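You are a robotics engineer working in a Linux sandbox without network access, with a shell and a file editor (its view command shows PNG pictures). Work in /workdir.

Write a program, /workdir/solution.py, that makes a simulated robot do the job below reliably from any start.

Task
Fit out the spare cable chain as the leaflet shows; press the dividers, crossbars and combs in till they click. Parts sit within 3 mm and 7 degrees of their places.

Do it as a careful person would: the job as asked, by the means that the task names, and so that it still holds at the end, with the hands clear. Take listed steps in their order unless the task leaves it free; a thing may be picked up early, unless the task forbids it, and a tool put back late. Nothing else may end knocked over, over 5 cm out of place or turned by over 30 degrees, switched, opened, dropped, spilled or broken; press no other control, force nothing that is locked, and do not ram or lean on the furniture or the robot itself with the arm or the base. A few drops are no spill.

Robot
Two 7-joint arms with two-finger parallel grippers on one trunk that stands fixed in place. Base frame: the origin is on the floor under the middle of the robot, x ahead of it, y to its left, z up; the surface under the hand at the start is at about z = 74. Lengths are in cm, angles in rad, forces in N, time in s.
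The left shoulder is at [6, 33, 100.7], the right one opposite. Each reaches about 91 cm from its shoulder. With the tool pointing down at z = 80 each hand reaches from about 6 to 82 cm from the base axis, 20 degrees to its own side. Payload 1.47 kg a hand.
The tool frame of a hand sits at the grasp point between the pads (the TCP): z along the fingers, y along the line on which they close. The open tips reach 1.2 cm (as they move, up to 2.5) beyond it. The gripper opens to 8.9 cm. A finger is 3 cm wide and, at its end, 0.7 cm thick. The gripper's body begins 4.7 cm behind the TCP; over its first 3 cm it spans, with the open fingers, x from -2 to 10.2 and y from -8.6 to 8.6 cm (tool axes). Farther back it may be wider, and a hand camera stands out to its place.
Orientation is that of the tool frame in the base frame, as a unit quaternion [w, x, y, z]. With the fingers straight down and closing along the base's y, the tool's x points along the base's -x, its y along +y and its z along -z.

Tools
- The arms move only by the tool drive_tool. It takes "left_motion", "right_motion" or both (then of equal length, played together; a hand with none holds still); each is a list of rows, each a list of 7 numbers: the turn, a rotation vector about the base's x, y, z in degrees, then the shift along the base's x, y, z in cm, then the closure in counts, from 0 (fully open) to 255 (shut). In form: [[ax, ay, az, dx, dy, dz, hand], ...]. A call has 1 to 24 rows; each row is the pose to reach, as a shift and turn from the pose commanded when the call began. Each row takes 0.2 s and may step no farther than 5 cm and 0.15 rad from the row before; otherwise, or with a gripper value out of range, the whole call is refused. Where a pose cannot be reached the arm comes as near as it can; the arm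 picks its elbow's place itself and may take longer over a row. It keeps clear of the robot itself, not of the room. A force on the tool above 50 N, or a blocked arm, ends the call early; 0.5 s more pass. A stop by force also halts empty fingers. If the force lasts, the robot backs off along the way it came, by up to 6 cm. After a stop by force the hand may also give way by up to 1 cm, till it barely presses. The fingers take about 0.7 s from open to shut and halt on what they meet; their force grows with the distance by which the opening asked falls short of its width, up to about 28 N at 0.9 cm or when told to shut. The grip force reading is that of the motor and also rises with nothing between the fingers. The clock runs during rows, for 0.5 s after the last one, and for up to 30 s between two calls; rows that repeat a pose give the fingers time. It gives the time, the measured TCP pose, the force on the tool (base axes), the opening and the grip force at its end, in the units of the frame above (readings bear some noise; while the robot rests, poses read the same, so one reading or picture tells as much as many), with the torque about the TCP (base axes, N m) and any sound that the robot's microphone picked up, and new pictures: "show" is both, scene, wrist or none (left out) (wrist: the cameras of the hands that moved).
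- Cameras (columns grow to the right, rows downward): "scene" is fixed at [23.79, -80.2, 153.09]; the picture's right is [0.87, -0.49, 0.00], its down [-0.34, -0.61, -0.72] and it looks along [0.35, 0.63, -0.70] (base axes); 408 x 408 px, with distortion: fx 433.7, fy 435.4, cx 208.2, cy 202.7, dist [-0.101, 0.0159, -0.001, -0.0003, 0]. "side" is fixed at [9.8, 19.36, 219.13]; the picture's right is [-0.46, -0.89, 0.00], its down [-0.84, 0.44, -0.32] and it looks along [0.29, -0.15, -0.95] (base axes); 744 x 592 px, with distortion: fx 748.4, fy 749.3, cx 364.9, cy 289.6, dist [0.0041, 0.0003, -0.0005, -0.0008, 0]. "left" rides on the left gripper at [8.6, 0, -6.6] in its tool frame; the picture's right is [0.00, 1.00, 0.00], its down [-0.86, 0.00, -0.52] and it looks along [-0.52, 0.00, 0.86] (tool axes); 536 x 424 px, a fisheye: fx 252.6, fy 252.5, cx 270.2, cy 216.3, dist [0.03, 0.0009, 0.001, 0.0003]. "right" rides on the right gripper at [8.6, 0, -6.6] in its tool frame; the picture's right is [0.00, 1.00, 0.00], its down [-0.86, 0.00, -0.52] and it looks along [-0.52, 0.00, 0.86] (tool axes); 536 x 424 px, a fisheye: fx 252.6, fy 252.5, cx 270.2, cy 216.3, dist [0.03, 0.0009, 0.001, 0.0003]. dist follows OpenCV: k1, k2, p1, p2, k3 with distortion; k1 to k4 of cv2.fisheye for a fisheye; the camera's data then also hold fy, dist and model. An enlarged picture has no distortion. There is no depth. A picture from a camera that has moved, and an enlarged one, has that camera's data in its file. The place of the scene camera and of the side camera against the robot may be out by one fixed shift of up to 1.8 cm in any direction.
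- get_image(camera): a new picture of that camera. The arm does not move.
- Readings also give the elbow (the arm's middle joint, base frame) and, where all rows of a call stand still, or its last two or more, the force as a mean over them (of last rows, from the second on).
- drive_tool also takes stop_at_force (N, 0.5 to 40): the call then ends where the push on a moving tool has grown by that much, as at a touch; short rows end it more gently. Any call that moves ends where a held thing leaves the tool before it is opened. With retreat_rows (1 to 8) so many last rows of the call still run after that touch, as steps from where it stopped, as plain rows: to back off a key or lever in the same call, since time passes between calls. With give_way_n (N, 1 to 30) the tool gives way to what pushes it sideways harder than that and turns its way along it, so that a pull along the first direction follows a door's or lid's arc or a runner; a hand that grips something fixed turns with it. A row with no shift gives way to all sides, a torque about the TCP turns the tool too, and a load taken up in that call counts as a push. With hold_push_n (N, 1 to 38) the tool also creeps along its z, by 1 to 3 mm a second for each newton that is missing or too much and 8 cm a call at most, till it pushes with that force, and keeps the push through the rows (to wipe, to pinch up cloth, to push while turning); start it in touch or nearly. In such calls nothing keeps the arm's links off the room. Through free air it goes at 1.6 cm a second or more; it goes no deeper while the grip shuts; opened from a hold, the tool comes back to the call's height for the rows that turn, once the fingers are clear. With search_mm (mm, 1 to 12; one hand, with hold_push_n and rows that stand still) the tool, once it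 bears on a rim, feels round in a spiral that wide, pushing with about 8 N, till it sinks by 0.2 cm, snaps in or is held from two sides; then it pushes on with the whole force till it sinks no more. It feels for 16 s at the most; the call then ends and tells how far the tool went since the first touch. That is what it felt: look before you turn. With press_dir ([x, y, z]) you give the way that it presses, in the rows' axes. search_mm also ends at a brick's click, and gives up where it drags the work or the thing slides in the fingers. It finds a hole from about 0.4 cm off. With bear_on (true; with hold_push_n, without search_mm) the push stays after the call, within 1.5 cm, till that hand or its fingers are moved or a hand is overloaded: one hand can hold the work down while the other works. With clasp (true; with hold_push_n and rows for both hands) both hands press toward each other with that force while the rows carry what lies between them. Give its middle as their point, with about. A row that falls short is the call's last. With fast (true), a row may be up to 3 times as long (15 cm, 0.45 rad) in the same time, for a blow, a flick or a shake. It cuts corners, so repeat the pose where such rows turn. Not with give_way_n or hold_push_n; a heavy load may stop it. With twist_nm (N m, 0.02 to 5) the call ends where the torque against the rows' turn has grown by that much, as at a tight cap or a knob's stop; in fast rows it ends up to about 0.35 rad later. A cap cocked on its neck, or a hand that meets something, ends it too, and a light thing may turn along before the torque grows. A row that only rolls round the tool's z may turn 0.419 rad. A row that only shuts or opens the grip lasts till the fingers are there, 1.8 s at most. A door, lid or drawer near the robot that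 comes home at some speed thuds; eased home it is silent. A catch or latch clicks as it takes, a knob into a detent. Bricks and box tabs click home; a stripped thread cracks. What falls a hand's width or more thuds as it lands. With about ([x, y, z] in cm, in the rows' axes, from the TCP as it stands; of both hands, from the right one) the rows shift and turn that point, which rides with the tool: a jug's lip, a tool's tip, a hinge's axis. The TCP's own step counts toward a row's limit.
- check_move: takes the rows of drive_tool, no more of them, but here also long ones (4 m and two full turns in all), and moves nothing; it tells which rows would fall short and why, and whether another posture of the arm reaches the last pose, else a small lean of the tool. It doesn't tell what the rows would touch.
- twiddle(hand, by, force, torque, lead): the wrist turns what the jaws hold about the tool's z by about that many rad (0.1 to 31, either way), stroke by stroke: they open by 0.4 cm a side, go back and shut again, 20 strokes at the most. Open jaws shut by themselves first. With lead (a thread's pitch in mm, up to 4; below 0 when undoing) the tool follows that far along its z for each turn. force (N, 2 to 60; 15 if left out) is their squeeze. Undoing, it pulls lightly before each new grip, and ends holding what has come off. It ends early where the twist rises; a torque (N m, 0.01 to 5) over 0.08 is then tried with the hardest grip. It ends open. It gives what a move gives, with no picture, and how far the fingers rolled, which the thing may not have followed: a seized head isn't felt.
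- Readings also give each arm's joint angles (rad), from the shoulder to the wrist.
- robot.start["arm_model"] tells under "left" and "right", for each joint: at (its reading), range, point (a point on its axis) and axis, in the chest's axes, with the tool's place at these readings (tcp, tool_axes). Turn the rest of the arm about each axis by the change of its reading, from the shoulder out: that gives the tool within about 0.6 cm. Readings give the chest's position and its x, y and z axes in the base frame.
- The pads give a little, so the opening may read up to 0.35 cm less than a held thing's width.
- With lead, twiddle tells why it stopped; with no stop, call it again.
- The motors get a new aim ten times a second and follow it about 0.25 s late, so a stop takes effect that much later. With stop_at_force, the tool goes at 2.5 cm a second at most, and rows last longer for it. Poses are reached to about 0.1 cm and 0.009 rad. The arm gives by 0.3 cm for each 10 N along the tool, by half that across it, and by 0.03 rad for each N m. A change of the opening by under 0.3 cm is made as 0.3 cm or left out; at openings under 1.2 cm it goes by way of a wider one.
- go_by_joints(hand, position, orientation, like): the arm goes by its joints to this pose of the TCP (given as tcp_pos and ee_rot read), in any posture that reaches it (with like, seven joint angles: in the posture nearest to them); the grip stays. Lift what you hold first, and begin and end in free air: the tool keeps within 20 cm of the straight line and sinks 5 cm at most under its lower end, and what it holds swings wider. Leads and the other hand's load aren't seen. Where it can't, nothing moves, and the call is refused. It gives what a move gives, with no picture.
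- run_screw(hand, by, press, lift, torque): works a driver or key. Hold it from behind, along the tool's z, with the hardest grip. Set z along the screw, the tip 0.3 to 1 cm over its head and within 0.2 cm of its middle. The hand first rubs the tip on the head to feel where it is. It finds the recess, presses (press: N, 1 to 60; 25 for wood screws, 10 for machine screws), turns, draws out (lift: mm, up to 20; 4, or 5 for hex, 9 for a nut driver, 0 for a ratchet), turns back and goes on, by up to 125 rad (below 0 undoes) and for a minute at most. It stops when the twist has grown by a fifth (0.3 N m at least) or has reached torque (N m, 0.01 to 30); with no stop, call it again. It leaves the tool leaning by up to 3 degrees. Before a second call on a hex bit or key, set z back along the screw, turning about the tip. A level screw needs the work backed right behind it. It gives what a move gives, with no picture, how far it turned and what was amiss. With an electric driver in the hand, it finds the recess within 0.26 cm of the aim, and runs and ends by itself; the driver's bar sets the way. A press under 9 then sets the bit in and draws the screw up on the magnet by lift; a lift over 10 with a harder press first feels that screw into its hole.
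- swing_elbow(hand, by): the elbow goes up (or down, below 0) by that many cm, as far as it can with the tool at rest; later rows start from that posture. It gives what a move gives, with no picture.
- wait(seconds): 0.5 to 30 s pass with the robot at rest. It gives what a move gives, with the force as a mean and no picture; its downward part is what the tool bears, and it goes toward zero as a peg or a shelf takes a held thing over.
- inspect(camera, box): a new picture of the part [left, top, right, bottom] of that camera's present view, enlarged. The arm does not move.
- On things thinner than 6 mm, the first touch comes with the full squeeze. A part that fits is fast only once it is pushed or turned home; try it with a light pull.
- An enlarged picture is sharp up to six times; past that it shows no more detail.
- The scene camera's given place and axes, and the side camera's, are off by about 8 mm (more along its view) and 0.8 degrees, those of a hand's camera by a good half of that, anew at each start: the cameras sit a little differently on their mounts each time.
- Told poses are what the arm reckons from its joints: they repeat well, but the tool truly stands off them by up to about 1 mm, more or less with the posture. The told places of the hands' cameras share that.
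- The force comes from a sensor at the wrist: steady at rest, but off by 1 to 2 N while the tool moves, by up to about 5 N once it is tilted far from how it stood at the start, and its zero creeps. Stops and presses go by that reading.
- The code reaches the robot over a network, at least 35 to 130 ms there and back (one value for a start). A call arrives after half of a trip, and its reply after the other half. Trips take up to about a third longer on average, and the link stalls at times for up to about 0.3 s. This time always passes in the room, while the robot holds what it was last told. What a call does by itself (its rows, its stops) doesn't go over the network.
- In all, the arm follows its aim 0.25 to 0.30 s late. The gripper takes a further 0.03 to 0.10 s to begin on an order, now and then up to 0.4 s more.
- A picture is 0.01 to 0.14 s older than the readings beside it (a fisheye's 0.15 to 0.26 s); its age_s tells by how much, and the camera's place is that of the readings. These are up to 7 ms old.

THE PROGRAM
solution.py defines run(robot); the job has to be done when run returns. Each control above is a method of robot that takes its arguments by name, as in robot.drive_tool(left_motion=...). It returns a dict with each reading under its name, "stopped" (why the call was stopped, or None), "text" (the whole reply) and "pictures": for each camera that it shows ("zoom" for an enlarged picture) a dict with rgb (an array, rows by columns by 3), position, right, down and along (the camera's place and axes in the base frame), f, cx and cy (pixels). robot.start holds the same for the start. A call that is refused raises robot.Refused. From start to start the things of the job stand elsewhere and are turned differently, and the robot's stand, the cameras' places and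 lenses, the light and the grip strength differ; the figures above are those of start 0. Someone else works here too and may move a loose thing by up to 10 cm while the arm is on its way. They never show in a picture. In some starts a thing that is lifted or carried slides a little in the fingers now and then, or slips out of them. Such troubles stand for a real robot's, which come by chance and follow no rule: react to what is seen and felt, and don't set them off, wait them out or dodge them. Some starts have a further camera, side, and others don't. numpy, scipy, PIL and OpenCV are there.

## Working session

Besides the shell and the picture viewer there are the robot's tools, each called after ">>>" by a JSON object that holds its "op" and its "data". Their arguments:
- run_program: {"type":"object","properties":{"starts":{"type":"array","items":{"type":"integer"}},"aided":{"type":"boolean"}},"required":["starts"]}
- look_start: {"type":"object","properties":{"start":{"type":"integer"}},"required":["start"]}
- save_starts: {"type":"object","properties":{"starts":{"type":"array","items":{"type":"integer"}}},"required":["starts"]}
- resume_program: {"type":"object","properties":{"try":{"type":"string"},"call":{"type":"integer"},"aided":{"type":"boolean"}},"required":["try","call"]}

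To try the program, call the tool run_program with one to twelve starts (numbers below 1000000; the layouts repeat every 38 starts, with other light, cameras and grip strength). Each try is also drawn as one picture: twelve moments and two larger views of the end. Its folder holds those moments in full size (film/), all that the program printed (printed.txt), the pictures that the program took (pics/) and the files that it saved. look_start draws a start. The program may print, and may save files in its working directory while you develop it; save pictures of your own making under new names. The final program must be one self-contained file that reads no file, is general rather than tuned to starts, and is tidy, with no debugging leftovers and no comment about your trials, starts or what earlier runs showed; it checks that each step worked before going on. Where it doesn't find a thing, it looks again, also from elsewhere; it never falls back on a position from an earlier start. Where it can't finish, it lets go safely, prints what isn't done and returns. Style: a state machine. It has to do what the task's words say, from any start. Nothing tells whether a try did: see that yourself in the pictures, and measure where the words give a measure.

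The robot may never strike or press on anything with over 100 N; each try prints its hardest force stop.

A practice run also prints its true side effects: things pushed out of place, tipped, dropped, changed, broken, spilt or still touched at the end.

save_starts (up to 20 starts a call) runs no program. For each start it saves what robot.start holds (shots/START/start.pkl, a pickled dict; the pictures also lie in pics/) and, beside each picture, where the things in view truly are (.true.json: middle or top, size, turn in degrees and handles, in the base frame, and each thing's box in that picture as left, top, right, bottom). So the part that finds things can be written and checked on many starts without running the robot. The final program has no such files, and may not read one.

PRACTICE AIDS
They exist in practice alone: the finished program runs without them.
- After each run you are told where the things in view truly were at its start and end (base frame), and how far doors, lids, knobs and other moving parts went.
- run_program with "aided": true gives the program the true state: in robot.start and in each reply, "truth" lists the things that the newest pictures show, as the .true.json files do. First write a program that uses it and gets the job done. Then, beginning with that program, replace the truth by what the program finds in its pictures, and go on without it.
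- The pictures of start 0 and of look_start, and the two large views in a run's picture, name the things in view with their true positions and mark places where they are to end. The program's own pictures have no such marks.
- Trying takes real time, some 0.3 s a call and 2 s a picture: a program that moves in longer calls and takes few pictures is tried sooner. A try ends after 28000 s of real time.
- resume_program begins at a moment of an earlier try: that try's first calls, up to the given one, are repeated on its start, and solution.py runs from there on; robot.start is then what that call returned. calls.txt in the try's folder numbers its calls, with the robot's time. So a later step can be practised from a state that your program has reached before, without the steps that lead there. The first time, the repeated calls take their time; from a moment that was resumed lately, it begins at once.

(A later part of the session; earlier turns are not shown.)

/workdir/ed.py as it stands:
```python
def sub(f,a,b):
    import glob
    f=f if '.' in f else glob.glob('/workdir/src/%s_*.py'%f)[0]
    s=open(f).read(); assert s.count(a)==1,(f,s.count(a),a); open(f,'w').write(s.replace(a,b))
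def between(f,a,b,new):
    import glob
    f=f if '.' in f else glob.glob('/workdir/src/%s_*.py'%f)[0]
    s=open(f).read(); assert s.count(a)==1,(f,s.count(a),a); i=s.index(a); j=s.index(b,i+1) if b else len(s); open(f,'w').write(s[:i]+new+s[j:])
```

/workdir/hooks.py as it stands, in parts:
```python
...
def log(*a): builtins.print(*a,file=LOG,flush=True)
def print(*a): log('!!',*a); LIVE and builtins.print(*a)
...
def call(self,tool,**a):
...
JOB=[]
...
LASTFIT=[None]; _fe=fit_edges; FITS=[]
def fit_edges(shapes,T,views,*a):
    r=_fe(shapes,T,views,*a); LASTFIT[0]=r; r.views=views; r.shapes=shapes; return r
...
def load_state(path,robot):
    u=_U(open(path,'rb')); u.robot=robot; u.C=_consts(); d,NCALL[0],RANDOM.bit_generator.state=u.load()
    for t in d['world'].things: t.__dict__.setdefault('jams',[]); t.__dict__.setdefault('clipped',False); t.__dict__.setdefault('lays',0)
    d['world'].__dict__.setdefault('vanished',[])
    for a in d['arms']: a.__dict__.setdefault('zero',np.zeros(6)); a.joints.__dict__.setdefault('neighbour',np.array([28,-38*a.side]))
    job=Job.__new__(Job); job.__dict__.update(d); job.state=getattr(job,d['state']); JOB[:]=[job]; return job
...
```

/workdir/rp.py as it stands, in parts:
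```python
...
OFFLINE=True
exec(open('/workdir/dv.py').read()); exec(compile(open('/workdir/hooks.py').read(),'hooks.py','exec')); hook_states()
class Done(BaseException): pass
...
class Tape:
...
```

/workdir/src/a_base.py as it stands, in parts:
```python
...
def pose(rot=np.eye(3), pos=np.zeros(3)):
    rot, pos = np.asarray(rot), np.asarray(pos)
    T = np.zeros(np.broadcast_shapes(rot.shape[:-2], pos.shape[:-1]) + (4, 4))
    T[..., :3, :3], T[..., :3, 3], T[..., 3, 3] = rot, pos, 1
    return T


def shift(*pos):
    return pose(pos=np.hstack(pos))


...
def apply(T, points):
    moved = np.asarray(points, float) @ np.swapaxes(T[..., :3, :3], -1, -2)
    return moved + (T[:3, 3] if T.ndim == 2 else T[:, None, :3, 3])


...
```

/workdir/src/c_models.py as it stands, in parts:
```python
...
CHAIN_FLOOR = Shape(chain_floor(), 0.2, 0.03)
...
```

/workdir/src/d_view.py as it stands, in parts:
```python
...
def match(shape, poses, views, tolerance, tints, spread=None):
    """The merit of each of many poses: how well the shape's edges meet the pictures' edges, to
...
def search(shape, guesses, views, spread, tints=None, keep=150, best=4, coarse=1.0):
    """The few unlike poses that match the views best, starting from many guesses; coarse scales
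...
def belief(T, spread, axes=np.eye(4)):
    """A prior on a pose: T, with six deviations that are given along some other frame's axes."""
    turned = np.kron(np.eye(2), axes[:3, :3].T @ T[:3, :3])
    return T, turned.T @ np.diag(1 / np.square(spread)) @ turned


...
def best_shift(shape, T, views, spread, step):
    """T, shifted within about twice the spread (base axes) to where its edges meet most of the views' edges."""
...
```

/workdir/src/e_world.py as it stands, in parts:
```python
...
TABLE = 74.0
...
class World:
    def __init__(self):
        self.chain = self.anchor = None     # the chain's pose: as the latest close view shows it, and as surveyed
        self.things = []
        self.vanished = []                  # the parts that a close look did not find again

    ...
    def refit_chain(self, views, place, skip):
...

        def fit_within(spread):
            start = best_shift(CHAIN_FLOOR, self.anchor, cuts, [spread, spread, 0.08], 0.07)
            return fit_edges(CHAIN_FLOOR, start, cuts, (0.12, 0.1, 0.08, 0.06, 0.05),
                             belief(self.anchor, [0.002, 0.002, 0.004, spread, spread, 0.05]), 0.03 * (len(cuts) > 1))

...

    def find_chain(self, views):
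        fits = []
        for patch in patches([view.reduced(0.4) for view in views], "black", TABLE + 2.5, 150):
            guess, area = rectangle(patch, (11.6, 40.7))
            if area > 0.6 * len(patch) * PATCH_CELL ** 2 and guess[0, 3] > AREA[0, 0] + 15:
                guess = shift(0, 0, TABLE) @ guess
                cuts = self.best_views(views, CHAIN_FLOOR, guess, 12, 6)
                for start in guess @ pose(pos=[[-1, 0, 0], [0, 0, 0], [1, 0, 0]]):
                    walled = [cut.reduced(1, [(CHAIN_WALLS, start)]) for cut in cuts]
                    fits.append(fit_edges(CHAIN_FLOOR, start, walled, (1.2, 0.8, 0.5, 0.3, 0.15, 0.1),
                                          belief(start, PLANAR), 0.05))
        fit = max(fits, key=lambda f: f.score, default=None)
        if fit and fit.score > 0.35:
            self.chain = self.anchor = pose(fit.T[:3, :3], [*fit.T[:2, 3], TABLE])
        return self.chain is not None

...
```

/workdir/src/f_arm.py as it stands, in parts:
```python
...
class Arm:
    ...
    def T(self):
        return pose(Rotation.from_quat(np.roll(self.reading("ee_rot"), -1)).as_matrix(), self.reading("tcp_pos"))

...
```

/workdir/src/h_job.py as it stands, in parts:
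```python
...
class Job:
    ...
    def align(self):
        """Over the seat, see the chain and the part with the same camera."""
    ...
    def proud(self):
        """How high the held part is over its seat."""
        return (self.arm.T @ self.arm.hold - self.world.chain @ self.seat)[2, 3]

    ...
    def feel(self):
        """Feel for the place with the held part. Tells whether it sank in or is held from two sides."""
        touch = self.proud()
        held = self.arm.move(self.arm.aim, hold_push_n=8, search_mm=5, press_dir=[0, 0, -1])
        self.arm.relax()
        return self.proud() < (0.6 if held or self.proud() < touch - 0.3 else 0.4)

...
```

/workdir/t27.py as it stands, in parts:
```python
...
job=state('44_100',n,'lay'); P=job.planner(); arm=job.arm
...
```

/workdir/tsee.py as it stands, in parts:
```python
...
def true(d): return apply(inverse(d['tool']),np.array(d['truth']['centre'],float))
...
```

```bash
cd /workdir && cat > t41.py <<'E'
import re,glob,numpy as np,sys
np.set_printoptions(precision=2,suppress=True,linewidth=200)
rows=[]
for d in sorted(glob.glob(sys.argv[1])):
    if '126' in d: continue
    st=kind=hand=None; R=[]; k=0
    for l in open(d+'/log.txt'):
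        if l.startswith('=='): st,kind=l.split()[1:3]; k=0
        m=re.match(r'#\d+ pic (\w)',l)
        if m: hand=m[1]
        m=re.search(r'update \(.\[(.*?)\]',l)
        if m and not R: sv=np.array(m[1].split(),float)
        m=re.search(r'refit_chain True (\S+) .*now \[(.*?)\]',l)
        if m: k+=1; R.append((st,kind,hand,k,np.array(m[2].split(),float)))
    P=np.array([r[4] for r in R]); true=np.r_[np.round((np.median(P,0)[:2]-[1.5,0])/5)*5+[1.5,0],74]
    print(d,'survey',sv-true,'median',np.median(P,0)-true,[(h,np.median([r[4] for r in R if r[2]==h and r[0]=='align']or[true],0)-true) for h in 'lr'])
    rows+=[r[:4]+(r[4]-np.median(P,0),r[4]-true) for r in R]
for st,kind in [('locate',None)]+[('align',k) for k in 'divider shelf crossbar comb'.split()]:
    for k in (1,2):
        a=np.array([np.r_[r[4],r[5]] for r in rows if r[0]==st and kind in(None,r[1]) and r[3]==k])
        if len(a): print(st,kind,k,len(a),'sd',np.sqrt((a**2).mean(0)),'max',np.abs(a).max(0))
E
python t41.py 'runs/04[67]_start*'
```

```text
runs/046_start112 survey [-0.05  0.04  0.  ] median [-0.01  0.06 -0.03] [('l', array([-0.01,  0.06, -0.03])), ('r', array([ 0.  , -0.  , -0.01]))]
runs/046_start113 survey [-0.02 -0.01  0.  ] median [0.02 0.01 0.  ] [('l', array([0.03, 0.01, 0.  ])), ('r', array([-0.03,  0.  ,  0.  ]))]
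runs/046_start114 survey [-0.29  0.03  0.  ] median [-0.06 -0.06  0.01] [('l', array([-0.11, -0.1 , -0.01])), ('r', array([0.  , 0.08, 0.01]))]
runs/046_start115 survey [ 0.02 -0.07  0.  ] median [ 0.03  0.04 -0.01] [('l', array([ 0.03,  0.05, -0.01])), ('r', array([-0.09, -0.  ,  0.  ]))]
runs/046_start116 survey [-0.08 -0.14  0.  ] median [-0.05 -0.1  -0.02] [('l', array([-0.  , -0.12, -0.02])), ('r', array([-0.09,  0.1 , -0.  ]))]
runs/046_start117 survey [-0.04  0.    0.  ] median [-0.04  0.01 -0.02] [('l', array([-0.04,  0.01, -0.02])), ('r', array([-0.01,  0.06, -0.02]))]
runs/046_start118 survey [-0.03 -0.07  0.  ] median [-0.02 -0.02  0.  ] [('l', array([ 0.  , -0.02,  0.  ])), ('r', array([-0.05, -0.04, -0.  ]))]
runs/046_start119 survey [-0.14  0.05  0.  ] median [-0.05  0.03 -0.02] [('l', array([-0.05,  0.03, -0.02])), ('r', array([-0.01,  0.04, -0.02]))]
runs/046_start120 survey [ 0.13 -0.05  0.  ] median [-0.01 -0.06 -0.02] [('l', array([-0.  , -0.07, -0.02])), ('r', array([0., 0., 0.]))]
runs/046_start121 survey [-0.07 -0.03  0.  ] median [-0.03 -0.01 -0.02] [('l', array([-0.03, -0.01, -0.03])), ('r', array([0.03, 0.04, 0.  ]))]
runs/046_start122 survey [-0.02 -0.12  0.  ] median [-0.04 -0.09 -0.01] [('l', array([-0.02, -0.1 , -0.01])), ('r', array([-0.06,  0.04, -0.01]))]
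runs/046_start123 survey [-0.05  0.08  0.  ] median [-0.05  0.05 -0.03] [('l', array([-0.05,  0.04, -0.03])), ('r', array([-0.02,  0.07, -0.02]))]
runs/047_start124 survey [-0.01  0.02  0.  ] median [-0.08  0.01 -0.02] [('l', array([-0.11,  0.03, -0.02])), ('r', array([-0.  , -0.02, -0.  ]))]
runs/047_start125 survey [-0.09  0.    0.  ] median [-0.08 -0.02 -0.03] [('l', array([-0.08, -0.02, -0.03])), ('r', array([-0.06,  0.03, -0.02]))]
runs/047_start127 survey [-0.09  0.06  0.  ] median [-0.01  0.06 -0.01] [('l', array([ 0.  ,  0.07, -0.01])), ('r', array([-0.09,  0.01, -0.01]))]
runs/047_start128 survey [-0.03  0.01  0.  ] median [ 0.    0.01 -0.02] [('l', array([ 0.  ,  0.  , -0.02])), ('r', array([ 0.02, -0.04, -0.02]))]
runs/047_start129 survey [-0.2   0.06  0.  ] median [-0.03 -0.02 -0.01] [('l', array([-0.03, -0.02, -0.01])), ('r', array([ 0.02,  0.04, -0.01]))]
runs/047_start130 survey [ 0.21 -0.07  0.  ] median [ 0.05 -0.02 -0.02] [('l', array([ 0.05, -0.03, -0.02])), ('r', array([ 0.05,  0.  , -0.02]))]
runs/047_start131 survey [-0.08  0.    0.  ] median [-0.05 -0.03 -0.01] [('l', array([-0.05, -0.04, -0.02])), ('r', array([-0.04,  0.04, -0.03]))]
runs/047_start132 survey [-0.15  0.01  0.  ] median [-0.01 -0.01 -0.01] [('l', array([-0.  , -0.01, -0.01])), ('r', array([-0.09,  0.02, -0.02]))]
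runs/047_start133 survey [-0.05 -0.01  0.  ] median [-0.02  0.01 -0.02] [('l', array([ 0.  ,  0.01, -0.02])), ('r', array([-0.03,  0.  , -0.03]))]
runs/047_start134 survey [-0.26 -0.11  0.  ] median [-0.05 -0.07  0.03] [('l', array([-0.05, -0.08,  0.03])), ('r', array([ 0.  , -0.04, -0.03]))]
runs/047_start135 survey [0.17 0.02 0.  ] median [ 0.   -0.01  0.  ] [('l', array([ 0.01, -0.06,  0.  ])), ('r', array([ 0.  ,  0.03, -0.01]))]
locate None 1 104 sd [0.05 0.05 0.02 0.07 0.06 0.02] max [0.23 0.17 0.05 0.2  0.13 0.06]
locate None 2 6 sd [0.03 0.03 0.01 0.06 0.09 0.02] max [0.05 0.06 0.01 0.1  0.13 0.03]
align divider 1 95 sd [0.05 0.03 0.01 0.06 0.05 0.02] max [0.17 0.09 0.03 0.23 0.12 0.05]
align divider 2 95 sd [0.03 0.02 0.01 0.05 0.05 0.02] max [0.1  0.11 0.04 0.15 0.11 0.05]
align shelf 1 46 sd [0.04 0.03 0.01 0.05 0.06 0.02] max [0.12 0.07 0.04 0.13 0.13 0.05]
align shelf 2 46 sd [0.03 0.02 0.01 0.05 0.05 0.03] max [0.15 0.05 0.04 0.21 0.12 0.05]
align crossbar 1 116 sd [0.05 0.04 0.02 0.06 0.07 0.02] max [0.17 0.16 0.07 0.2  0.18 0.05]
align crossbar 2 116 sd [0.05 0.04 0.02 0.06 0.06 0.03] max [0.14 0.14 0.1  0.17 0.15 0.07]
align comb 1 50 sd [0.07 0.06 0.02 0.08 0.07 0.01] max [0.21 0.21 0.04 0.27 0.17 0.03]
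align comb 2 50 sd [0.07 0.06 0.02 0.07 0.06 0.02] max [0.21 0.19 0.04 0.16 0.14 0.03]
```

```bash
cd /workdir && python - <<'E'
exec(open('ed.py').read())
between('e','        def fit_within(spread):','    def find_chain','''        def fit_within(x, y):
            start = best_shift(CHAIN_FLOOR, self.anchor, cuts, [x, y, 0.08], 0.07)
            return fit_edges(CHAIN_FLOOR, start, cuts, (0.12, 0.1, 0.08, 0.06, 0.05),
                             belief(self.anchor, [0.002, 0.002, 0.004, 0.6 * x, 0.8 * y, 0.05]), 0.03 * (len(cuts) > 1))

        fit = fit_within(self.doubt, 0.25)
        if fit.score < 0.55 and fit.count > 150:
            wider = fit_within(0.75, 0.75)
            if wider.score > max(fit.score + 0.1, 0.48):
                fit, self.anchor = wider, pose(self.anchor[:3, :3], [*wider.T[:2, 3], TABLE])
        good = fit.score > 0.35 and fit.count > 60
        if good:
            self.chain, self.doubt = fit.T, max(0.85 * self.doubt, 0.07)
            self.anchor = shift(self.doubt * 2 * (fit.T - self.anchor)[:2, 3], 0) @ self.anchor
            for thing in self.things:
                if thing.seat is not None:
                    thing.T = self.chain @ thing.seat
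        return good

''')
sub('e',"""        self.chain = self.anchor = None     # the chain's pose: as the latest close view shows it, and as surveyed
""","""        self.chain = self.anchor = None     # the chain's pose: as the latest close view shows it, and on average
        self.doubt = 0.3                    # how far that average may be out across the chain
""")
sub('h','self.proud() < touch - 0.3 else 0.4)','self.proud() < touch - 0.24 else 0.4)')
sub('hooks.py',"    d['world'].__dict__.setdefault('vanished',[])","    d['world'].__dict__.setdefault('vanished',[]); d['world'].__dict__.setdefault('doubt',.25)")
E
cat > t42.py <<'E'
exec(open('rp.py').read())
_log=log
def log(*a): pass
def keep(*a): pass
Arm.measure=lambda self:self.link.call('inspect',camera=self.hand,box=[0,0,1,1])
_rf=World.refit_chain; rows=[]
def rf(self,*a): r=_rf(self,*a); R.append((JOB[0].thing.kind.name,apply(self.chain,np.array([0,JOB[0].seat[1,3],0]))-[0,JOB[0].seat[1,3],0],LASTFIT[0].score)); return r
World.refit_chain=rf
for d in sorted(glob.glob(sys.argv[1])):
    CUR=os.path.basename(d); T=tape(CUR[:3]+'_'+CUR.split('start')[1]); tape0=tape; tape=lambda r:T; carry=None; R=[]
    for f in sorted(glob.glob(d+'/st/*_align.pkl')):
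        n=int(os.path.basename(f)[:4]); job=load_state(f,Tape('',n,n+10)); W=job.world
        W.anchor,W.doubt=carry or (W.anchor,.3)
        try: job.align()
        except (Done,Setback) as e: _log(e)
        carry=W.anchor,W.doubt
    tape=tape0; P=np.array([r[1] for r in R]); true=np.r_[np.round((np.median(P,0)[:2]-[1.5,0])/5)*5+[1.5,0],74]
    _log(CUR,np.median(P,0)-true,'min score %.2f'%min(r[2] for r in R),np.array([r[1][0]-true[0] for r in R if r[0]=='comb']))
    if '126' not in CUR: rows+=[(r[0],np.r_[r[1]-np.median(P,0),r[1]-true]) for r in R]
for k in 'divider shelf crossbar comb'.split():
    a=np.array([r[1] for r in rows if r[0]==k]); _log(k,len(a),np.sqrt((a**2).mean(0)),np.abs(a).max(0))
E
(timeout 550 python t42.py 'runs/046_start*' > o1.txt & timeout 550 python t42.py 'runs/047_start*' > o2.txt; wait); cat o1.txt o2.txt
```

```text
046_start112 [-0.    0.06 -0.03] min score 0.62 [ 0.01 -0.03  0.01  0.01]
the left arm fell 0.4 cm and 2 degrees short
046_start113 [0.02 0.   0.  ] min score 0.71 [0.01 0.03 0.01 0.01]
the left arm fell 0.4 cm and 1 degrees short
the right arm fell 0.5 cm and 0 degrees short
046_start114 [-0.1  -0.07 -0.01] min score 0.60 [ 0.05  0.05 -0.17 -0.09]
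the left arm fell 0.3 cm and 8 degrees short
the left arm fell 0.3 cm and 5 degrees short
046_start115 [ 0.03  0.04 -0.01] min score 0.60 [ 0.06 -0.03 -0.02 -0.05]
046_start116 [-0.01 -0.12 -0.02] min score 0.60 [ 0.01 -0.04 -0.01  0.  ]
the right arm fell 0.5 cm and 4 degrees short
046_start117 [-0.04  0.02 -0.02] min score 0.59 [-0.04 -0.02  0.06]
046_start118 [-0.01 -0.03 -0.  ] min score 0.69 [-0.08  0.01  0.   -0.02]
046_start119 [-0.04  0.03 -0.03] min score 0.68 [-0.02 -0.03 -0.07 -0.07]
046_start120 [-0.04 -0.06 -0.03] min score 0.59 [-0.   -0.02 -0.06 -0.07]
046_start121 [-0.04 -0.01 -0.03] min score 0.71 [ 0.   -0.05 -0.   -0.04]
046_start122 [-0.02 -0.1  -0.01] min score 0.61 [-0.09 -0.07  0.01  0.  ]
the left arm fell 0.1 cm and 3 degrees short
046_start123 [-0.05  0.04 -0.04] min score 0.59 [-0.05 -0.07 -0.   -0.04]
divider 94 [0.02 0.02 0.01 0.05 0.06 0.02] [0.07 0.07 0.03 0.13 0.12 0.05]
shelf 47 [0.02 0.02 0.01 0.05 0.06 0.03] [0.04 0.05 0.02 0.13 0.13 0.05]
crossbar 119 [0.02 0.04 0.01 0.04 0.07 0.02] [0.06 0.17 0.04 0.13 0.18 0.05]
comb 47 [0.05 0.07 0.02 0.05 0.07 0.02] [0.15 0.23 0.06 0.17 0.17 0.05]
the left arm fell 1.4 cm and 2 degrees short
047_start124 [-0.08  0.02 -0.02] min score 0.61 [-0.19 -0.05 -0.03 -0.01 -0.03 -0.03]
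the left arm fell 0.7 cm and 5 degrees short
047_start125 [-0.08 -0.02 -0.04] min score 0.62 [-0.03 -0.06 -0.07 -0.08]
the left arm fell 0.7 cm and 0 degrees short
the left arm fell 0.8 cm and 0 degrees short
the left arm fell 0.7 cm and 0 degrees short
the left arm fell 0.8 cm and 0 degrees short
the left arm fell 0.7 cm and 0 degrees short
the left arm fell 0.8 cm and 4 degrees short
the left arm fell 0.6 cm and 0 degrees short
the left arm fell 0.8 cm and 0 degrees short
047_start126 [ 0.12 -0.25 -0.01] min score 0.48 []
047_start127 [ 0.    0.06 -0.01] min score 0.59 [-0.03 -0.03 -0.08  0.  ]
047_start128 [ 0.    0.   -0.02] min score 0.66 [-0.03 -0.03 -0.03 -0.01]
the left arm fell 0.5 cm and 0 degrees short
047_start129 [-0.02 -0.02 -0.01] min score 0.71 [-0.03 -0.03 -0.02 -0.1 ]
047_start130 [ 0.03 -0.02 -0.02] min score 0.67 [ 0.06  0.04  0.1  -0.  ]
the left arm fell 0.2 cm and 4 degrees short
047_start131 [-0.04 -0.03 -0.02] min score 0.65 [-0.03 -0.   -0.05 -0.03 -0.05 -0.07 -0.05 -0.04 -0.06 -0.06]
047_start132 [ 0.   -0.01 -0.01] min score 0.68 [-0.02 -0.04  0.01  0.02]
the right arm fell 0.5 cm and 0 degrees short
047_start133 [-0.    0.01 -0.02] min score 0.67 [ 0.09  0.1  -0.02]
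047_start134 [-0.04 -0.07  0.02] min score 0.65 [-0.03 -0.02 -0.03 -0.01]
the right arm fell 0.2 cm and 5 degrees short
047_start135 [-0.   -0.03 -0.  ] min score 0.77 [ 0.02 -0.   -0.03 -0.01]
divider 89 [0.03 0.03 0.01 0.05 0.04 0.02] [0.12 0.12 0.03 0.15 0.09 0.05]
shelf 44 [0.01 0.02 0.01 0.04 0.04 0.03] [0.03 0.05 0.03 0.09 0.12 0.06]
crossbar 111 [0.02 0.03 0.02 0.05 0.05 0.03] [0.07 0.1  0.1  0.12 0.11 0.07]
comb 51 [0.04 0.05 0.02 0.05 0.06 0.03] [0.11 0.1  0.06 0.19 0.13 0.05]
```

```bash
cd /workdir && ls && wc -l src/*.py && cat build.py && cat hooks.py
```

```text
ba.py
build.py
cal.pkl
chain13.pkl
chainfit.py
collect.py
dev.py
dv.py
e1.py
e2.py
e3.py
e4.py
e5.py
ed.py
fing.py
hc0.pkl
hc1.pkl
hooks.py
hs0.pkl
hs1.pkl
hsr0.pkl
hsr1.pkl
inj.py
ins.py
kin0.py
lg.sh
lib0.py
lib1.py
lib2.py
loc
loc_base_0.res
loc_base_1.res
loc_new_0.res
loc_new_1.res
mksee.py
mont.py
o1.txt
o2.txt
old
pics
pk.py
pk2.py
pv.pkl
rp.py
rs.sh
runs
sb.sh
sc.py
see
see.out
shots
solution.py
src
start0
t.py
t10.py
t11.py
t12.py
t13.py
t13s.py
t14.py
t15.py
t16.py
t17.py
t18.py
t19.py
t2.py
t20.py
t21.py
t22.py
t23.py
t24.py
t25.py
t26.py
t27.py
t28.py
t29.py
t3.py
t30.py
t31.py
t32.py
t33.py
t34.py
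t35.py
t36.py
t37.py
t38.py
t39.py
t4.py
t40.py
t41.py
t42.py
t5.py
t6.py
t8.py
t9.py
touch.pkl
tsee.py
tsee2.py
tsee3.py
v
worlds
x.py
x_survey.py
xd.txt
xp.txt
    98 src/a_base.py
   151 src/b_shape.py
   132 src/c_models.py
   378 src/d_view.py
   415 src/e_world.py
   293 src/f_arm.py
   552 src/g_plan.py
   520 src/h_job.py
  2539 total
import glob,sys
src=''.join(open(f).read() for f in sorted(glob.glob('/workdir/src/*.py')))
if len(sys.argv)>1:
    src="import os\nos.environ['OMP_NUM_THREADS']=os.environ['OPENBLAS_NUM_THREADS']='1'\n"+src+''.join('\n\n'+open(f).read() for f in ['/workdir/hooks.py']+[a for a in sys.argv[1:] if a.endswith('.py')])
open('/workdir/solution.py','w').write(src)
compile(src,'solution.py','exec'); print(len(src.split('\n')),'lines')
import pickle,time,sys,traceback,io,builtins
np.set_printoptions(precision=2,suppress=True,linewidth=220)
cv2.setNumThreads(1)
LIVE=not globals().get('OFFLINE')
LOG=open('log.txt','w') if LIVE else sys.stdout
TAPE=open('tape.pkl','wb') if LIVE else None
def log(*a): builtins.print(*a,file=LOG,flush=True)
def print(*a): log('!!',*a); LIVE and builtins.print(*a)
_call=Link.call; NCALL=[0]; NPIC=[0]; TRUTH={}
def packr(r):
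    r=dict(r); r['pictures']={k:{**p,'rgb':cv2.imencode('.png',p['rgb'],[cv2.IMWRITE_PNG_COMPRESSION,1])[1]} for k,p in (r.get('pictures') or {}).items()}; return r
def call(self,tool,**a):
    try: r=_call(self,tool,**a)
    except Setback as e:
        log('#-',tool,'REFUSED',e)
        if LIVE: pickle.dump((NCALL[0],tool,str(e)),TAPE); TAPE.flush()
        raise
    NCALL[0]+=1
    if LIVE: pickle.dump((NCALL[0],tool,packr(r)),TAPE); TAPE.flush()
    h=a.get('hand') or a.get('camera') or ('left' if 'left_motion' in a else 'right' if 'right_motion' in a else None)
    extra=[t for t in r['text'].split('\n') if t and not t.startswith(('left','right','chest','time_s','truth','stopped'))]
    R=self.readings
    if tool=='inspect': NPIC[0]+=1; log('#%d'%NCALL[0],'pic',h,a['box'])
    elif h: log('#%d'%NCALL[0],'%.0f'%R['time_s'],tool[:5],h[0],len(a.get(h+'_motion',[])),{k:v for k,v in a.items() if k not in('hand','position','orientation','like','left_motion','right_motion')} or '',R[h+'_tcp_pos'],'F',R[h+'_force'],'w',R[h+'_width'],R[h+'_grip_force'],(r['stopped'] or '')[:200],*extra)
    elif extra: log('#%d'%NCALL[0],tool,*extra)
    return r
Link.call=call
NAMES={'divider':'chain divider','shelf':'chain shelf','crossbar':'chain crossbar','comb':'tie comb','leaflet':'cable chain leaflet'}
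def truth_of(kind,p):
    c=[(np.linalg.norm(np.array(u['centre'])-p),i,u) for i,u in enumerate(JOB[0].link.readings.get('truth') or []) if u['name']==NAMES.get(kind.name,kind.name)] if JOB else []
    if not c: return ''
    u=min(c)[2]; return 'truth-d %s tilt %s'%(np.array(u['centre'])-p,u.get('tilt'))
JOB=[]
def pp(T): return '%s r%s'%(T[:3,3],np.degrees(untwist(T)[:3]).round(1))
def dd(A,B): return 'd%s r%s'%((B-A)[:3,3],np.degrees(untwist(B@inverse(A))[:3]).round(1))
def wrap(cls,name,after):
    f=getattr(cls,name)
    def g(*a,**k):
        t0=time.process_time(); two=bool(after.__kwdefaults__); pre=after(None,*a) if two else None
        r=f(*a,**k); m=after(r,*a,pre=pre) if two else after(r,*a)
        log('   ',name,m,'(%.1fs)'%(time.process_time()-t0)); return r
    g.__name__=name; setattr(cls,name,g)
LASTFIT=[None]; _fe=fit_edges; FITS=[]
def fit_edges(shapes,T,views,*a):
    r=_fe(shapes,T,views,*a); LASTFIT[0]=r; r.views=views; r.shapes=shapes; return r
def keep(name,r):
    if not LIVE and r is not None: FITS.append((NCALL[0],name,r))
def _see(r,self,view,hold,c): keep('see',r); return '%.2f n%d %s hold %s'%(r.score,r.count,dd(hold,r.T),r.T[:3,3])+' '+(truth_of(JOB[0].thing.kind,(JOB[0].arm.T@r.T)[:3,3]) if JOB else '')
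wrap(Pinch,'see',_see)
def _ver(r,self,thing,T,*a): keep('verify',r); return r and '%.2f n%d %s %s'%(r.score,r.count,dd(T,r.T),truth_of(thing.kind,r.T[:3,3]))
wrap(World,'verify',_ver)
def _rel(r,self,thing,*a,pre=None):
    if pre is None: return [thing.T.copy()]
    return '%s %.2f %s at %s tilt %.0f %s'%(r,getattr(thing,'score',0),dd(pre[0],thing.T),thing.place,angle(thing.T[:3,2],Z),truth_of(thing.kind,thing.place))
wrap(World,'relocate',_rel)
def _rc(r,self,views,place,*a,pre=None):
    if pre is None: return [self.chain.copy()]
    keep('chain',LASTFIT[0]); return '%s %.2f n%d moved %s now %s'%(r,LASTFIT[0].score,LASTFIT[0].count,apply(self.chain@inverse(pre[0]),place)-place,pp(self.chain))
wrap(World,'refit_chain',_rc)
wrap(Arm,'calibrate',lambda r,self:'%.2f %s'%(self.trust,untwist(inverse(MOUNT)@self.mount)))
wrap(World,'update',lambda r,self,v:(None if self.chain is None else pp(self.chain),len(self.things),' | '.join('%s %s %.2f'%(t.kind.name[:5],t.place.round(1),getattr(t,'score',0)) for t in self.things if t.seat is None) if len(v)>4 else ''))
wrap(Planner,'pick',lambda p,self:p and '%s %s pinch%d cost %.1f gap %.1f tilt %.0f bite %.2f'%(p.arm.hand,p.sequel,PINCHES[self.kind].index(p.pinch),p.cost,p.opening-p.pinch.width,angle((self.thing.T@p.grasp)[:3,2],-Z),p.pinch.rate(p.grasp[None])[0][0]))
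wrap(Planner,'nudge',lambda d,self,*a:d and ('cost %.1f'%d.cost,d.arm.hand,'drag' if d.drag else 'shove',(d.last-d.first)[:2,3].round(1),'tilt %.0f'%angle(d.first[:3,2],-Z),'moves',(d.end-self.thing.T)[:2,3].round(1),'turn %.0f'%gap(d.end,self.thing.T)[1]))
def _consts():
    C={k:v for k,v in globals().items() if isinstance(v,(Shape,Kind)) or k=='MOUNT'}
    C.update({f'{k.name}{i}':p for k,ps in PINCHES.items() for i,p in enumerate(ps)}); C.update({k.name:k for k in FIXTURES})
    C.update({k:v for k,v in globals().items() if isinstance(v,type) and v.__module__==Job.__module__})
    return C
class _P(pickle.Pickler):
    def persistent_id(s,o): return 'ROBOT' if o is s.robot else s.ids.get(id(o))
    def reducer_override(s,o):
        if isinstance(o,View): return View,(o.rgb,o.f,o.centre,o.T,[],o.white)
        return NotImplemented
class _U(pickle.Unpickler):
    def persistent_load(s,k): return s.robot if k=='ROBOT' else s.C[k]
def save_state(job):
    os.makedirs('st',exist_ok=True); d=dict(job.__dict__); d['state']=job.state.__name__; pics=job.link.readings.pop('pictures',None)
    with open('st/%04d_%s.pkl'%(NCALL[0],d['state']),'wb') as f:
        p=_P(f); p.robot=job.link.robot; p.ids={id(v):k for k,v in _consts().items()}; p.dump((d,NCALL[0],RANDOM.bit_generator.state))
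def load_state(path,robot):
    u=_U(open(path,'rb')); u.robot=robot; u.C=_consts(); d,NCALL[0],RANDOM.bit_generator.state=u.load()
    for t in d['world'].things: t.__dict__.setdefault('jams',[]); t.__dict__.setdefault('clipped',False); t.__dict__.setdefault('lays',0)
    d['world'].__dict__.setdefault('vanished',[]); d['world'].__dict__.setdefault('doubt',.25)
    for a in d['arms']: a.__dict__.setdefault('zero',np.zeros(6)); a.joints.__dict__.setdefault('neighbour',np.array([28,-38*a.side]))
    job=Job.__new__(Job); job.__dict__.update(d); job.state=getattr(job,d['state']); JOB[:]=[job]; return job
def _state(name):
    f=getattr(Job,name)
    def g(self):
        if LIVE: save_state(self)
        log('==',name,self.thing.kind.name if self.thing else '','call',NCALL[0],'cpu %.0f'%time.process_time(),'setbacks',self.setbacks)
        if STOP and STOP(self,name) or (LIVE and NCALL[0]>CAP): log('STOPPED'); return None
        return f(self)
    g.__name__=name; setattr(Job,name,g)
STOP=None; CAP=2400; RESUME=None
def hook_states():
    for n in 'calibrate survey choose locate decide pick nudge revisit put_down measure hand_over lay carry align insert press let_go push check recover review finish clear'.split():
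        if hasattr(Job,n): _state(n)
def run(robot):
    hook_states()
    job=load_state(RESUME,robot) if RESUME else Job(robot); JOB[:]=[job]
    try: job.run()
    except Exception: log(traceback.format_exc()); raise
    finally: log('END cpu %.0f calls %d pics %d clicks %d'%(time.process_time(),NCALL[0],NPIC[0],job.link.clicks))
```

```bash
cd /workdir && cat src/a_base.py src/b_shape.py
```

```text
"""Fit out the spare cable chain: four dividers, two shelves, five crossbars, two combs.

The hand cameras are calibrated on their own fingers and survey the table. Parts are located by
fitting their edges to the pictures, grasps are planned against a height map, and a part that
does not lie as it has to go in is passed from one hand to the other. A state machine (Job)
leads each part through look, pick, pass, set, press and check.
"""
import itertools
from collections import namedtuple
from functools import cached_property, lru_cache

import cv2
import numpy as np
from scipy import ndimage
from scipy.spatial import ConvexHull
from scipy.spatial.transform import Rotation

# ---------------------------------------------------------------------------
# Poses are 4 x 4 matrices (or stacks of them) in the base frame; lengths are in cm.
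# ---------------------------------------------------------------------------
HANDS = ("left", "right")
X, Y, Z = np.eye(3)
RANDOM = np.random.default_rng(0)


def unit(v):
    v = np.asarray(v, float)
    return v / np.maximum(np.linalg.norm(v, axis=-1, keepdims=True), 1e-12)


def pose(rot=np.eye(3), pos=np.zeros(3)):
    rot, pos = np.asarray(rot), np.asarray(pos)
    T = np.zeros(np.broadcast_shapes(rot.shape[:-2], pos.shape[:-1]) + (4, 4))
    T[..., :3, :3], T[..., :3, 3], T[..., 3, 3] = rot, pos, 1
    return T


def shift(*pos):
    return pose(pos=np.hstack(pos))


def twist(v):
    """The pose of a rotation vector v[:3] (rad) and a shift v[3:]."""
    v = np.array(v, float)
    return pose(Rotation.from_rotvec(v[..., :3]).as_matrix(), v[..., 3:])


def untwist(T):
    return np.concatenate([Rotation.from_matrix(T[..., :3, :3]).as_rotvec(), T[..., :3, 3]], -1)


def turn(axis, degrees):
    return pose(Rotation.from_rotvec(np.radians(degrees)[..., None] * unit(axis)).as_matrix())


def inverse(T):
    R = np.swapaxes(T[..., :3, :3], -1, -2)
    return pose(R, -(R @ T[..., :3, 3:])[..., 0])


def apply(T, points):
    moved = np.asarray(points, float) @ np.swapaxes(T[..., :3, :3], -1, -2)
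    return moved + (T[:3, 3] if T.ndim == 2 else T[:, None, :3, 3])


def frame(z, y, pos=np.zeros(3)):
    """The pose whose z axis is z and whose y axis is as near y as can be."""
    z = unit(z)
    x = unit(np.cross(y, z))
    return pose(np.stack(np.broadcast_arrays(x, np.cross(z, x), z), -1), pos)


def gap(A, B):
    """Distance (cm) and angle (degrees) between two poses."""
    v = untwist(inverse(A) @ B)
    return np.linalg.norm(v[..., 3:], axis=-1), np.degrees(np.linalg.norm(v[..., :3], axis=-1))


def blend(A, B, share):
    """The pose (or poses) that share of the way from A to B."""
    share = np.asarray(share, float)[..., None]
    v = Rotation.from_matrix(B[:3, :3] @ A[:3, :3].T).as_rotvec()
    return pose(Rotation.from_rotvec(v * share).as_matrix() @ A[:3, :3], A[:3, 3] + share * (B - A)[:3, 3])


def angle(a, b):
    return np.degrees(np.arccos(np.clip((unit(a) * unit(b)).sum(-1), -1, 1)))


def scatter(T, spread, count):
    """T itself and random poses round it; spread holds six deviations in T's own frame."""
    steps = RANDOM.normal(size=(count, 6)) * spread
    steps[0] = 0
    return T @ twist(steps)


DOWN = turn(Y, 180)
HALF_TURN = turn(Z, 180)


# ---------------------------------------------------------------------------
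# Shapes: unions of convex solids
# ---------------------------------------------------------------------------
def box(xs, ys, zs):
    """Corners of a box; a single number stands for a width about zero."""
    spans = [s if np.ndim(s) else (-s / 2, s / 2) for s in (xs, ys, zs)]
    return np.array(list(itertools.product(*spans)), float)


def prism(outline, axis, span):
    return np.array([np.insert(p, axis, s) for p in np.array(outline, float) for s in span])


def faces_of(corners):
    planes = ConvexHull(corners).equations
    return planes[np.unique(np.round(planes, 5) + 0.0, axis=0, return_index=True)[1]]


def sphere_points(count):
    k = np.arange(count) + 0.5
    z, turned = 1 - 2 * k / count, np.pi * (1 + 5 ** 0.5) * k
    return np.c_[np.sqrt(1 - z * z) * np.cos(turned), np.sqrt(1 - z * z) * np.sin(turned), z]


SIGHTS = sphere_points(200)


class Shape:
    """A rigid body. spacing: the distance of the sample points on its edges; rounding: their radius;
    alike: the turns that leave it as it was."""

    def __init__(self, solids, spacing=0.15, rounding=0.0, faces=None, alike=(np.eye(4), HALF_TURN)):
        self.solids, self.spacing, self.rounding, self.alike = solids, spacing, rounding, np.array(alike)
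        self.faces = faces or [faces_of(s) for s in solids]
        self.planes = np.vstack(self.faces)
        self.first = np.cumsum([0] + [len(f) for f in self.faces[:-1]])
        self.corners = np.vstack(solids)
        self.radius = np.linalg.norm(self.corners, axis=1).max()

    @staticmethod
    def joined(members, spacing=0.15):
        """One shape of several (shape, pose) pairs."""
        return Shape([apply(T, s) for shape, T in members for s in shape.solids], spacing,
                     faces=[f @ inverse(T) for shape, T in members for f in shape.faces])

    @cached_property
    def middle(self):
        """The centre of mass, roughly."""
        return np.average([s.mean(0) for s in self.solids], 0, [ConvexHull(s).volume for s in self.solids])

    def distance(self, points):
        """A lower bound of the signed distance to the body."""
        d = self.planes[:, :3] @ np.asarray(points).T + self.planes[:, 3:]
        return np.maximum.reduceat(d, self.first).min(0)

    def hides(self, eye, points, slack=0.03):
        """Which points the body hides from the eye (all in the body's frame)."""
        line = points - eye
        length = np.linalg.norm(line, axis=1)
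        start = (self.planes[:, :3] @ eye + self.planes[:, 3] + 0.005)[:, None].astype(np.float32)
        rate = (self.planes[:, :3] @ (line / length[:, None]).T).astype(np.float32)
        rate[np.abs(rate) < 1e-9] = 1e-9
        cross = -start / rate
        enter = np.maximum.reduceat(np.where(rate < 0, cross, 0), self.first)
        leave = np.minimum.reduceat(np.where(rate > 0, cross, np.inf), self.first)
        return ((enter < leave) & (enter < length - slack)).any(0)

    @cached_property
    def edges(self):
        """Rows of point, tangent and the two faces' normals along the body's outer edges."""
        rows = []
        for corners, faces in zip(self.solids, self.faces):
            on = np.abs(corners @ faces[:, :3].T + faces[:, 3]) < 1e-5
            for i, j in np.argwhere(np.triu(on.T.astype(int) @ on, 1) >= 2):
                ends = corners[on[:, i] & on[:, j]]
                line = ends[-1] - ends[0]
                count = max(1, round(np.linalg.norm(line) / self.spacing))
                rows += [(ends[0] + line * (k + 0.5) / count, unit(line), faces[i, :3], faces[j, :3])
                         for k in range(count)]
        rows = np.array(rows)
        outer = [self.distance(rows[:, 0] + 0.004 * (u * rows[:, 2] + v * rows[:, 3])) > -1e-4
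                 for u, v in ((1, 1), (1, -0.5), (-0.5, 1))]
        return rows[np.all(outer, axis=0)]

    @lru_cache(maxsize=64)
    def skin(self, spacing):
        """Points on the body's surface, no farther apart than about spacing."""
        points = [self.corners]
        for corners, faces in zip(self.solids, self.faces):
            for face in faces:
                rim = corners[np.abs(corners @ face[:3] + face[3]) < 1e-5]
                local = frame(face[:3], rim[1] - rim[0], rim[0])
                flat = apply(inverse(local), rim)
                axes = [np.linspace(a, b, int(np.ceil((b - a) / spacing - 1e-6)) + 1)
                        for a, b in zip(flat.min(0)[:2], flat.max(0)[:2])]
                grid = apply(local, np.stack(np.meshgrid(*axes, [0.0]), -1).reshape(-1, 3))
                points.append(grid[(grid @ faces[:, :3].T + faces[:, 3]).max(1) < 1e-4])
        points = np.vstack(points)
        points = points[np.unique(np.round(points * 2 / spacing), axis=0, return_index=True)[1]]
        return points[self.distance(points) > -1e-3]

    def seen_edges(self, eye, choose=None):
        """Points, tangents and outward directions of the edges that the eye sees, and which of
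        them are outlines. choose picks among the points before the hidden ones are sorted out."""
        point, tangent, side_a, side_b = self.edges.transpose(1, 0, 2)
        sight = unit(eye - point)
        a, b = (sight * side_a).sum(1) > 0, (sight * side_b).sum(1) > 0
        sharp = (side_a * side_b).sum(1) < 0.85
        seen = np.flatnonzero(((a != b) | (a & sharp)) & (np.abs((sight * tangent).sum(1)) < 0.96))
        if choose:
            seen = seen[choose(point[seen])]
        seen = seen[~self.hides(eye, point[seen])]
        outline = (a != b)[seen]
        middle = unit(side_a[seen] + side_b[seen])
        across = unit(np.cross(tangent[seen], sight[seen]))
        across *= np.sign((across * middle).sum(1, keepdims=True) + 1e-9)
        inset = self.rounding * sharp[seen, None] * (np.where(outline[:, None], across, middle) - 2 ** 0.5 * middle)
        return point[seen] + inset, tangent[seen], across, outline

    @cached_property
    def aspects(self):
        """For each of the SIGHTS a few seen edge points with their tangents, and points on the seen faces."""
        skin = self.skin(self.radius / 12)
        edges, faces = [], []
        for sight in SIGHTS:
            points, tangents, _, outline = self.seen_edges((28 + self.radius) * sight, lambda p: evenly(len(p), 240))
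            weight = np.cumsum(np.where(outline, 1, 0.4) * np.linalg.norm(np.cross(tangents, sight), axis=1))
            chosen = np.searchsorted(weight, (np.arange(56) + 0.5) / 56 * weight[-1])
            edges.append(np.stack([points[chosen], tangents[chosen]], 1))
            faces.append(skin[np.random.default_rng(len(faces)).choice(len(skin), 24)] * 0.92)
        return np.array(edges, np.float32), np.array(faces, np.float32)


def evenly(count, limit):
    return np.linspace(0, count - 1, min(count, limit)).astype(int)


def paint(canvas, corners, slopes):
    """Raise the canvas, inside the hull of the corners (pixels), to the least of the affine slopes."""
    low = np.maximum(np.floor(corners.min(0)).astype(int), 0)
    high = np.minimum(np.ceil(corners.max(0)).astype(int) + 1, canvas.shape[::-1])
    if (high <= low).any() or not len(slopes):
        return
    mask = np.zeros((high - low)[::-1], np.uint8)
    cv2.fillConvexPoly(mask, cv2.convexHull(np.round((corners - low) * 16).astype(np.int32)), 1, shift=4)
    u, v = (np.arange(a, b, dtype=np.float32) for a, b in zip(low, high))
    a, b, c = slopes.astype(np.float32).T[:, :, None, None]
    part = canvas[low[1]:high[1], low[0]:high[0]]
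    np.maximum(part, (a * u + (b * v[:, None] + c)).min(0), out=part, where=mask > 0)
```

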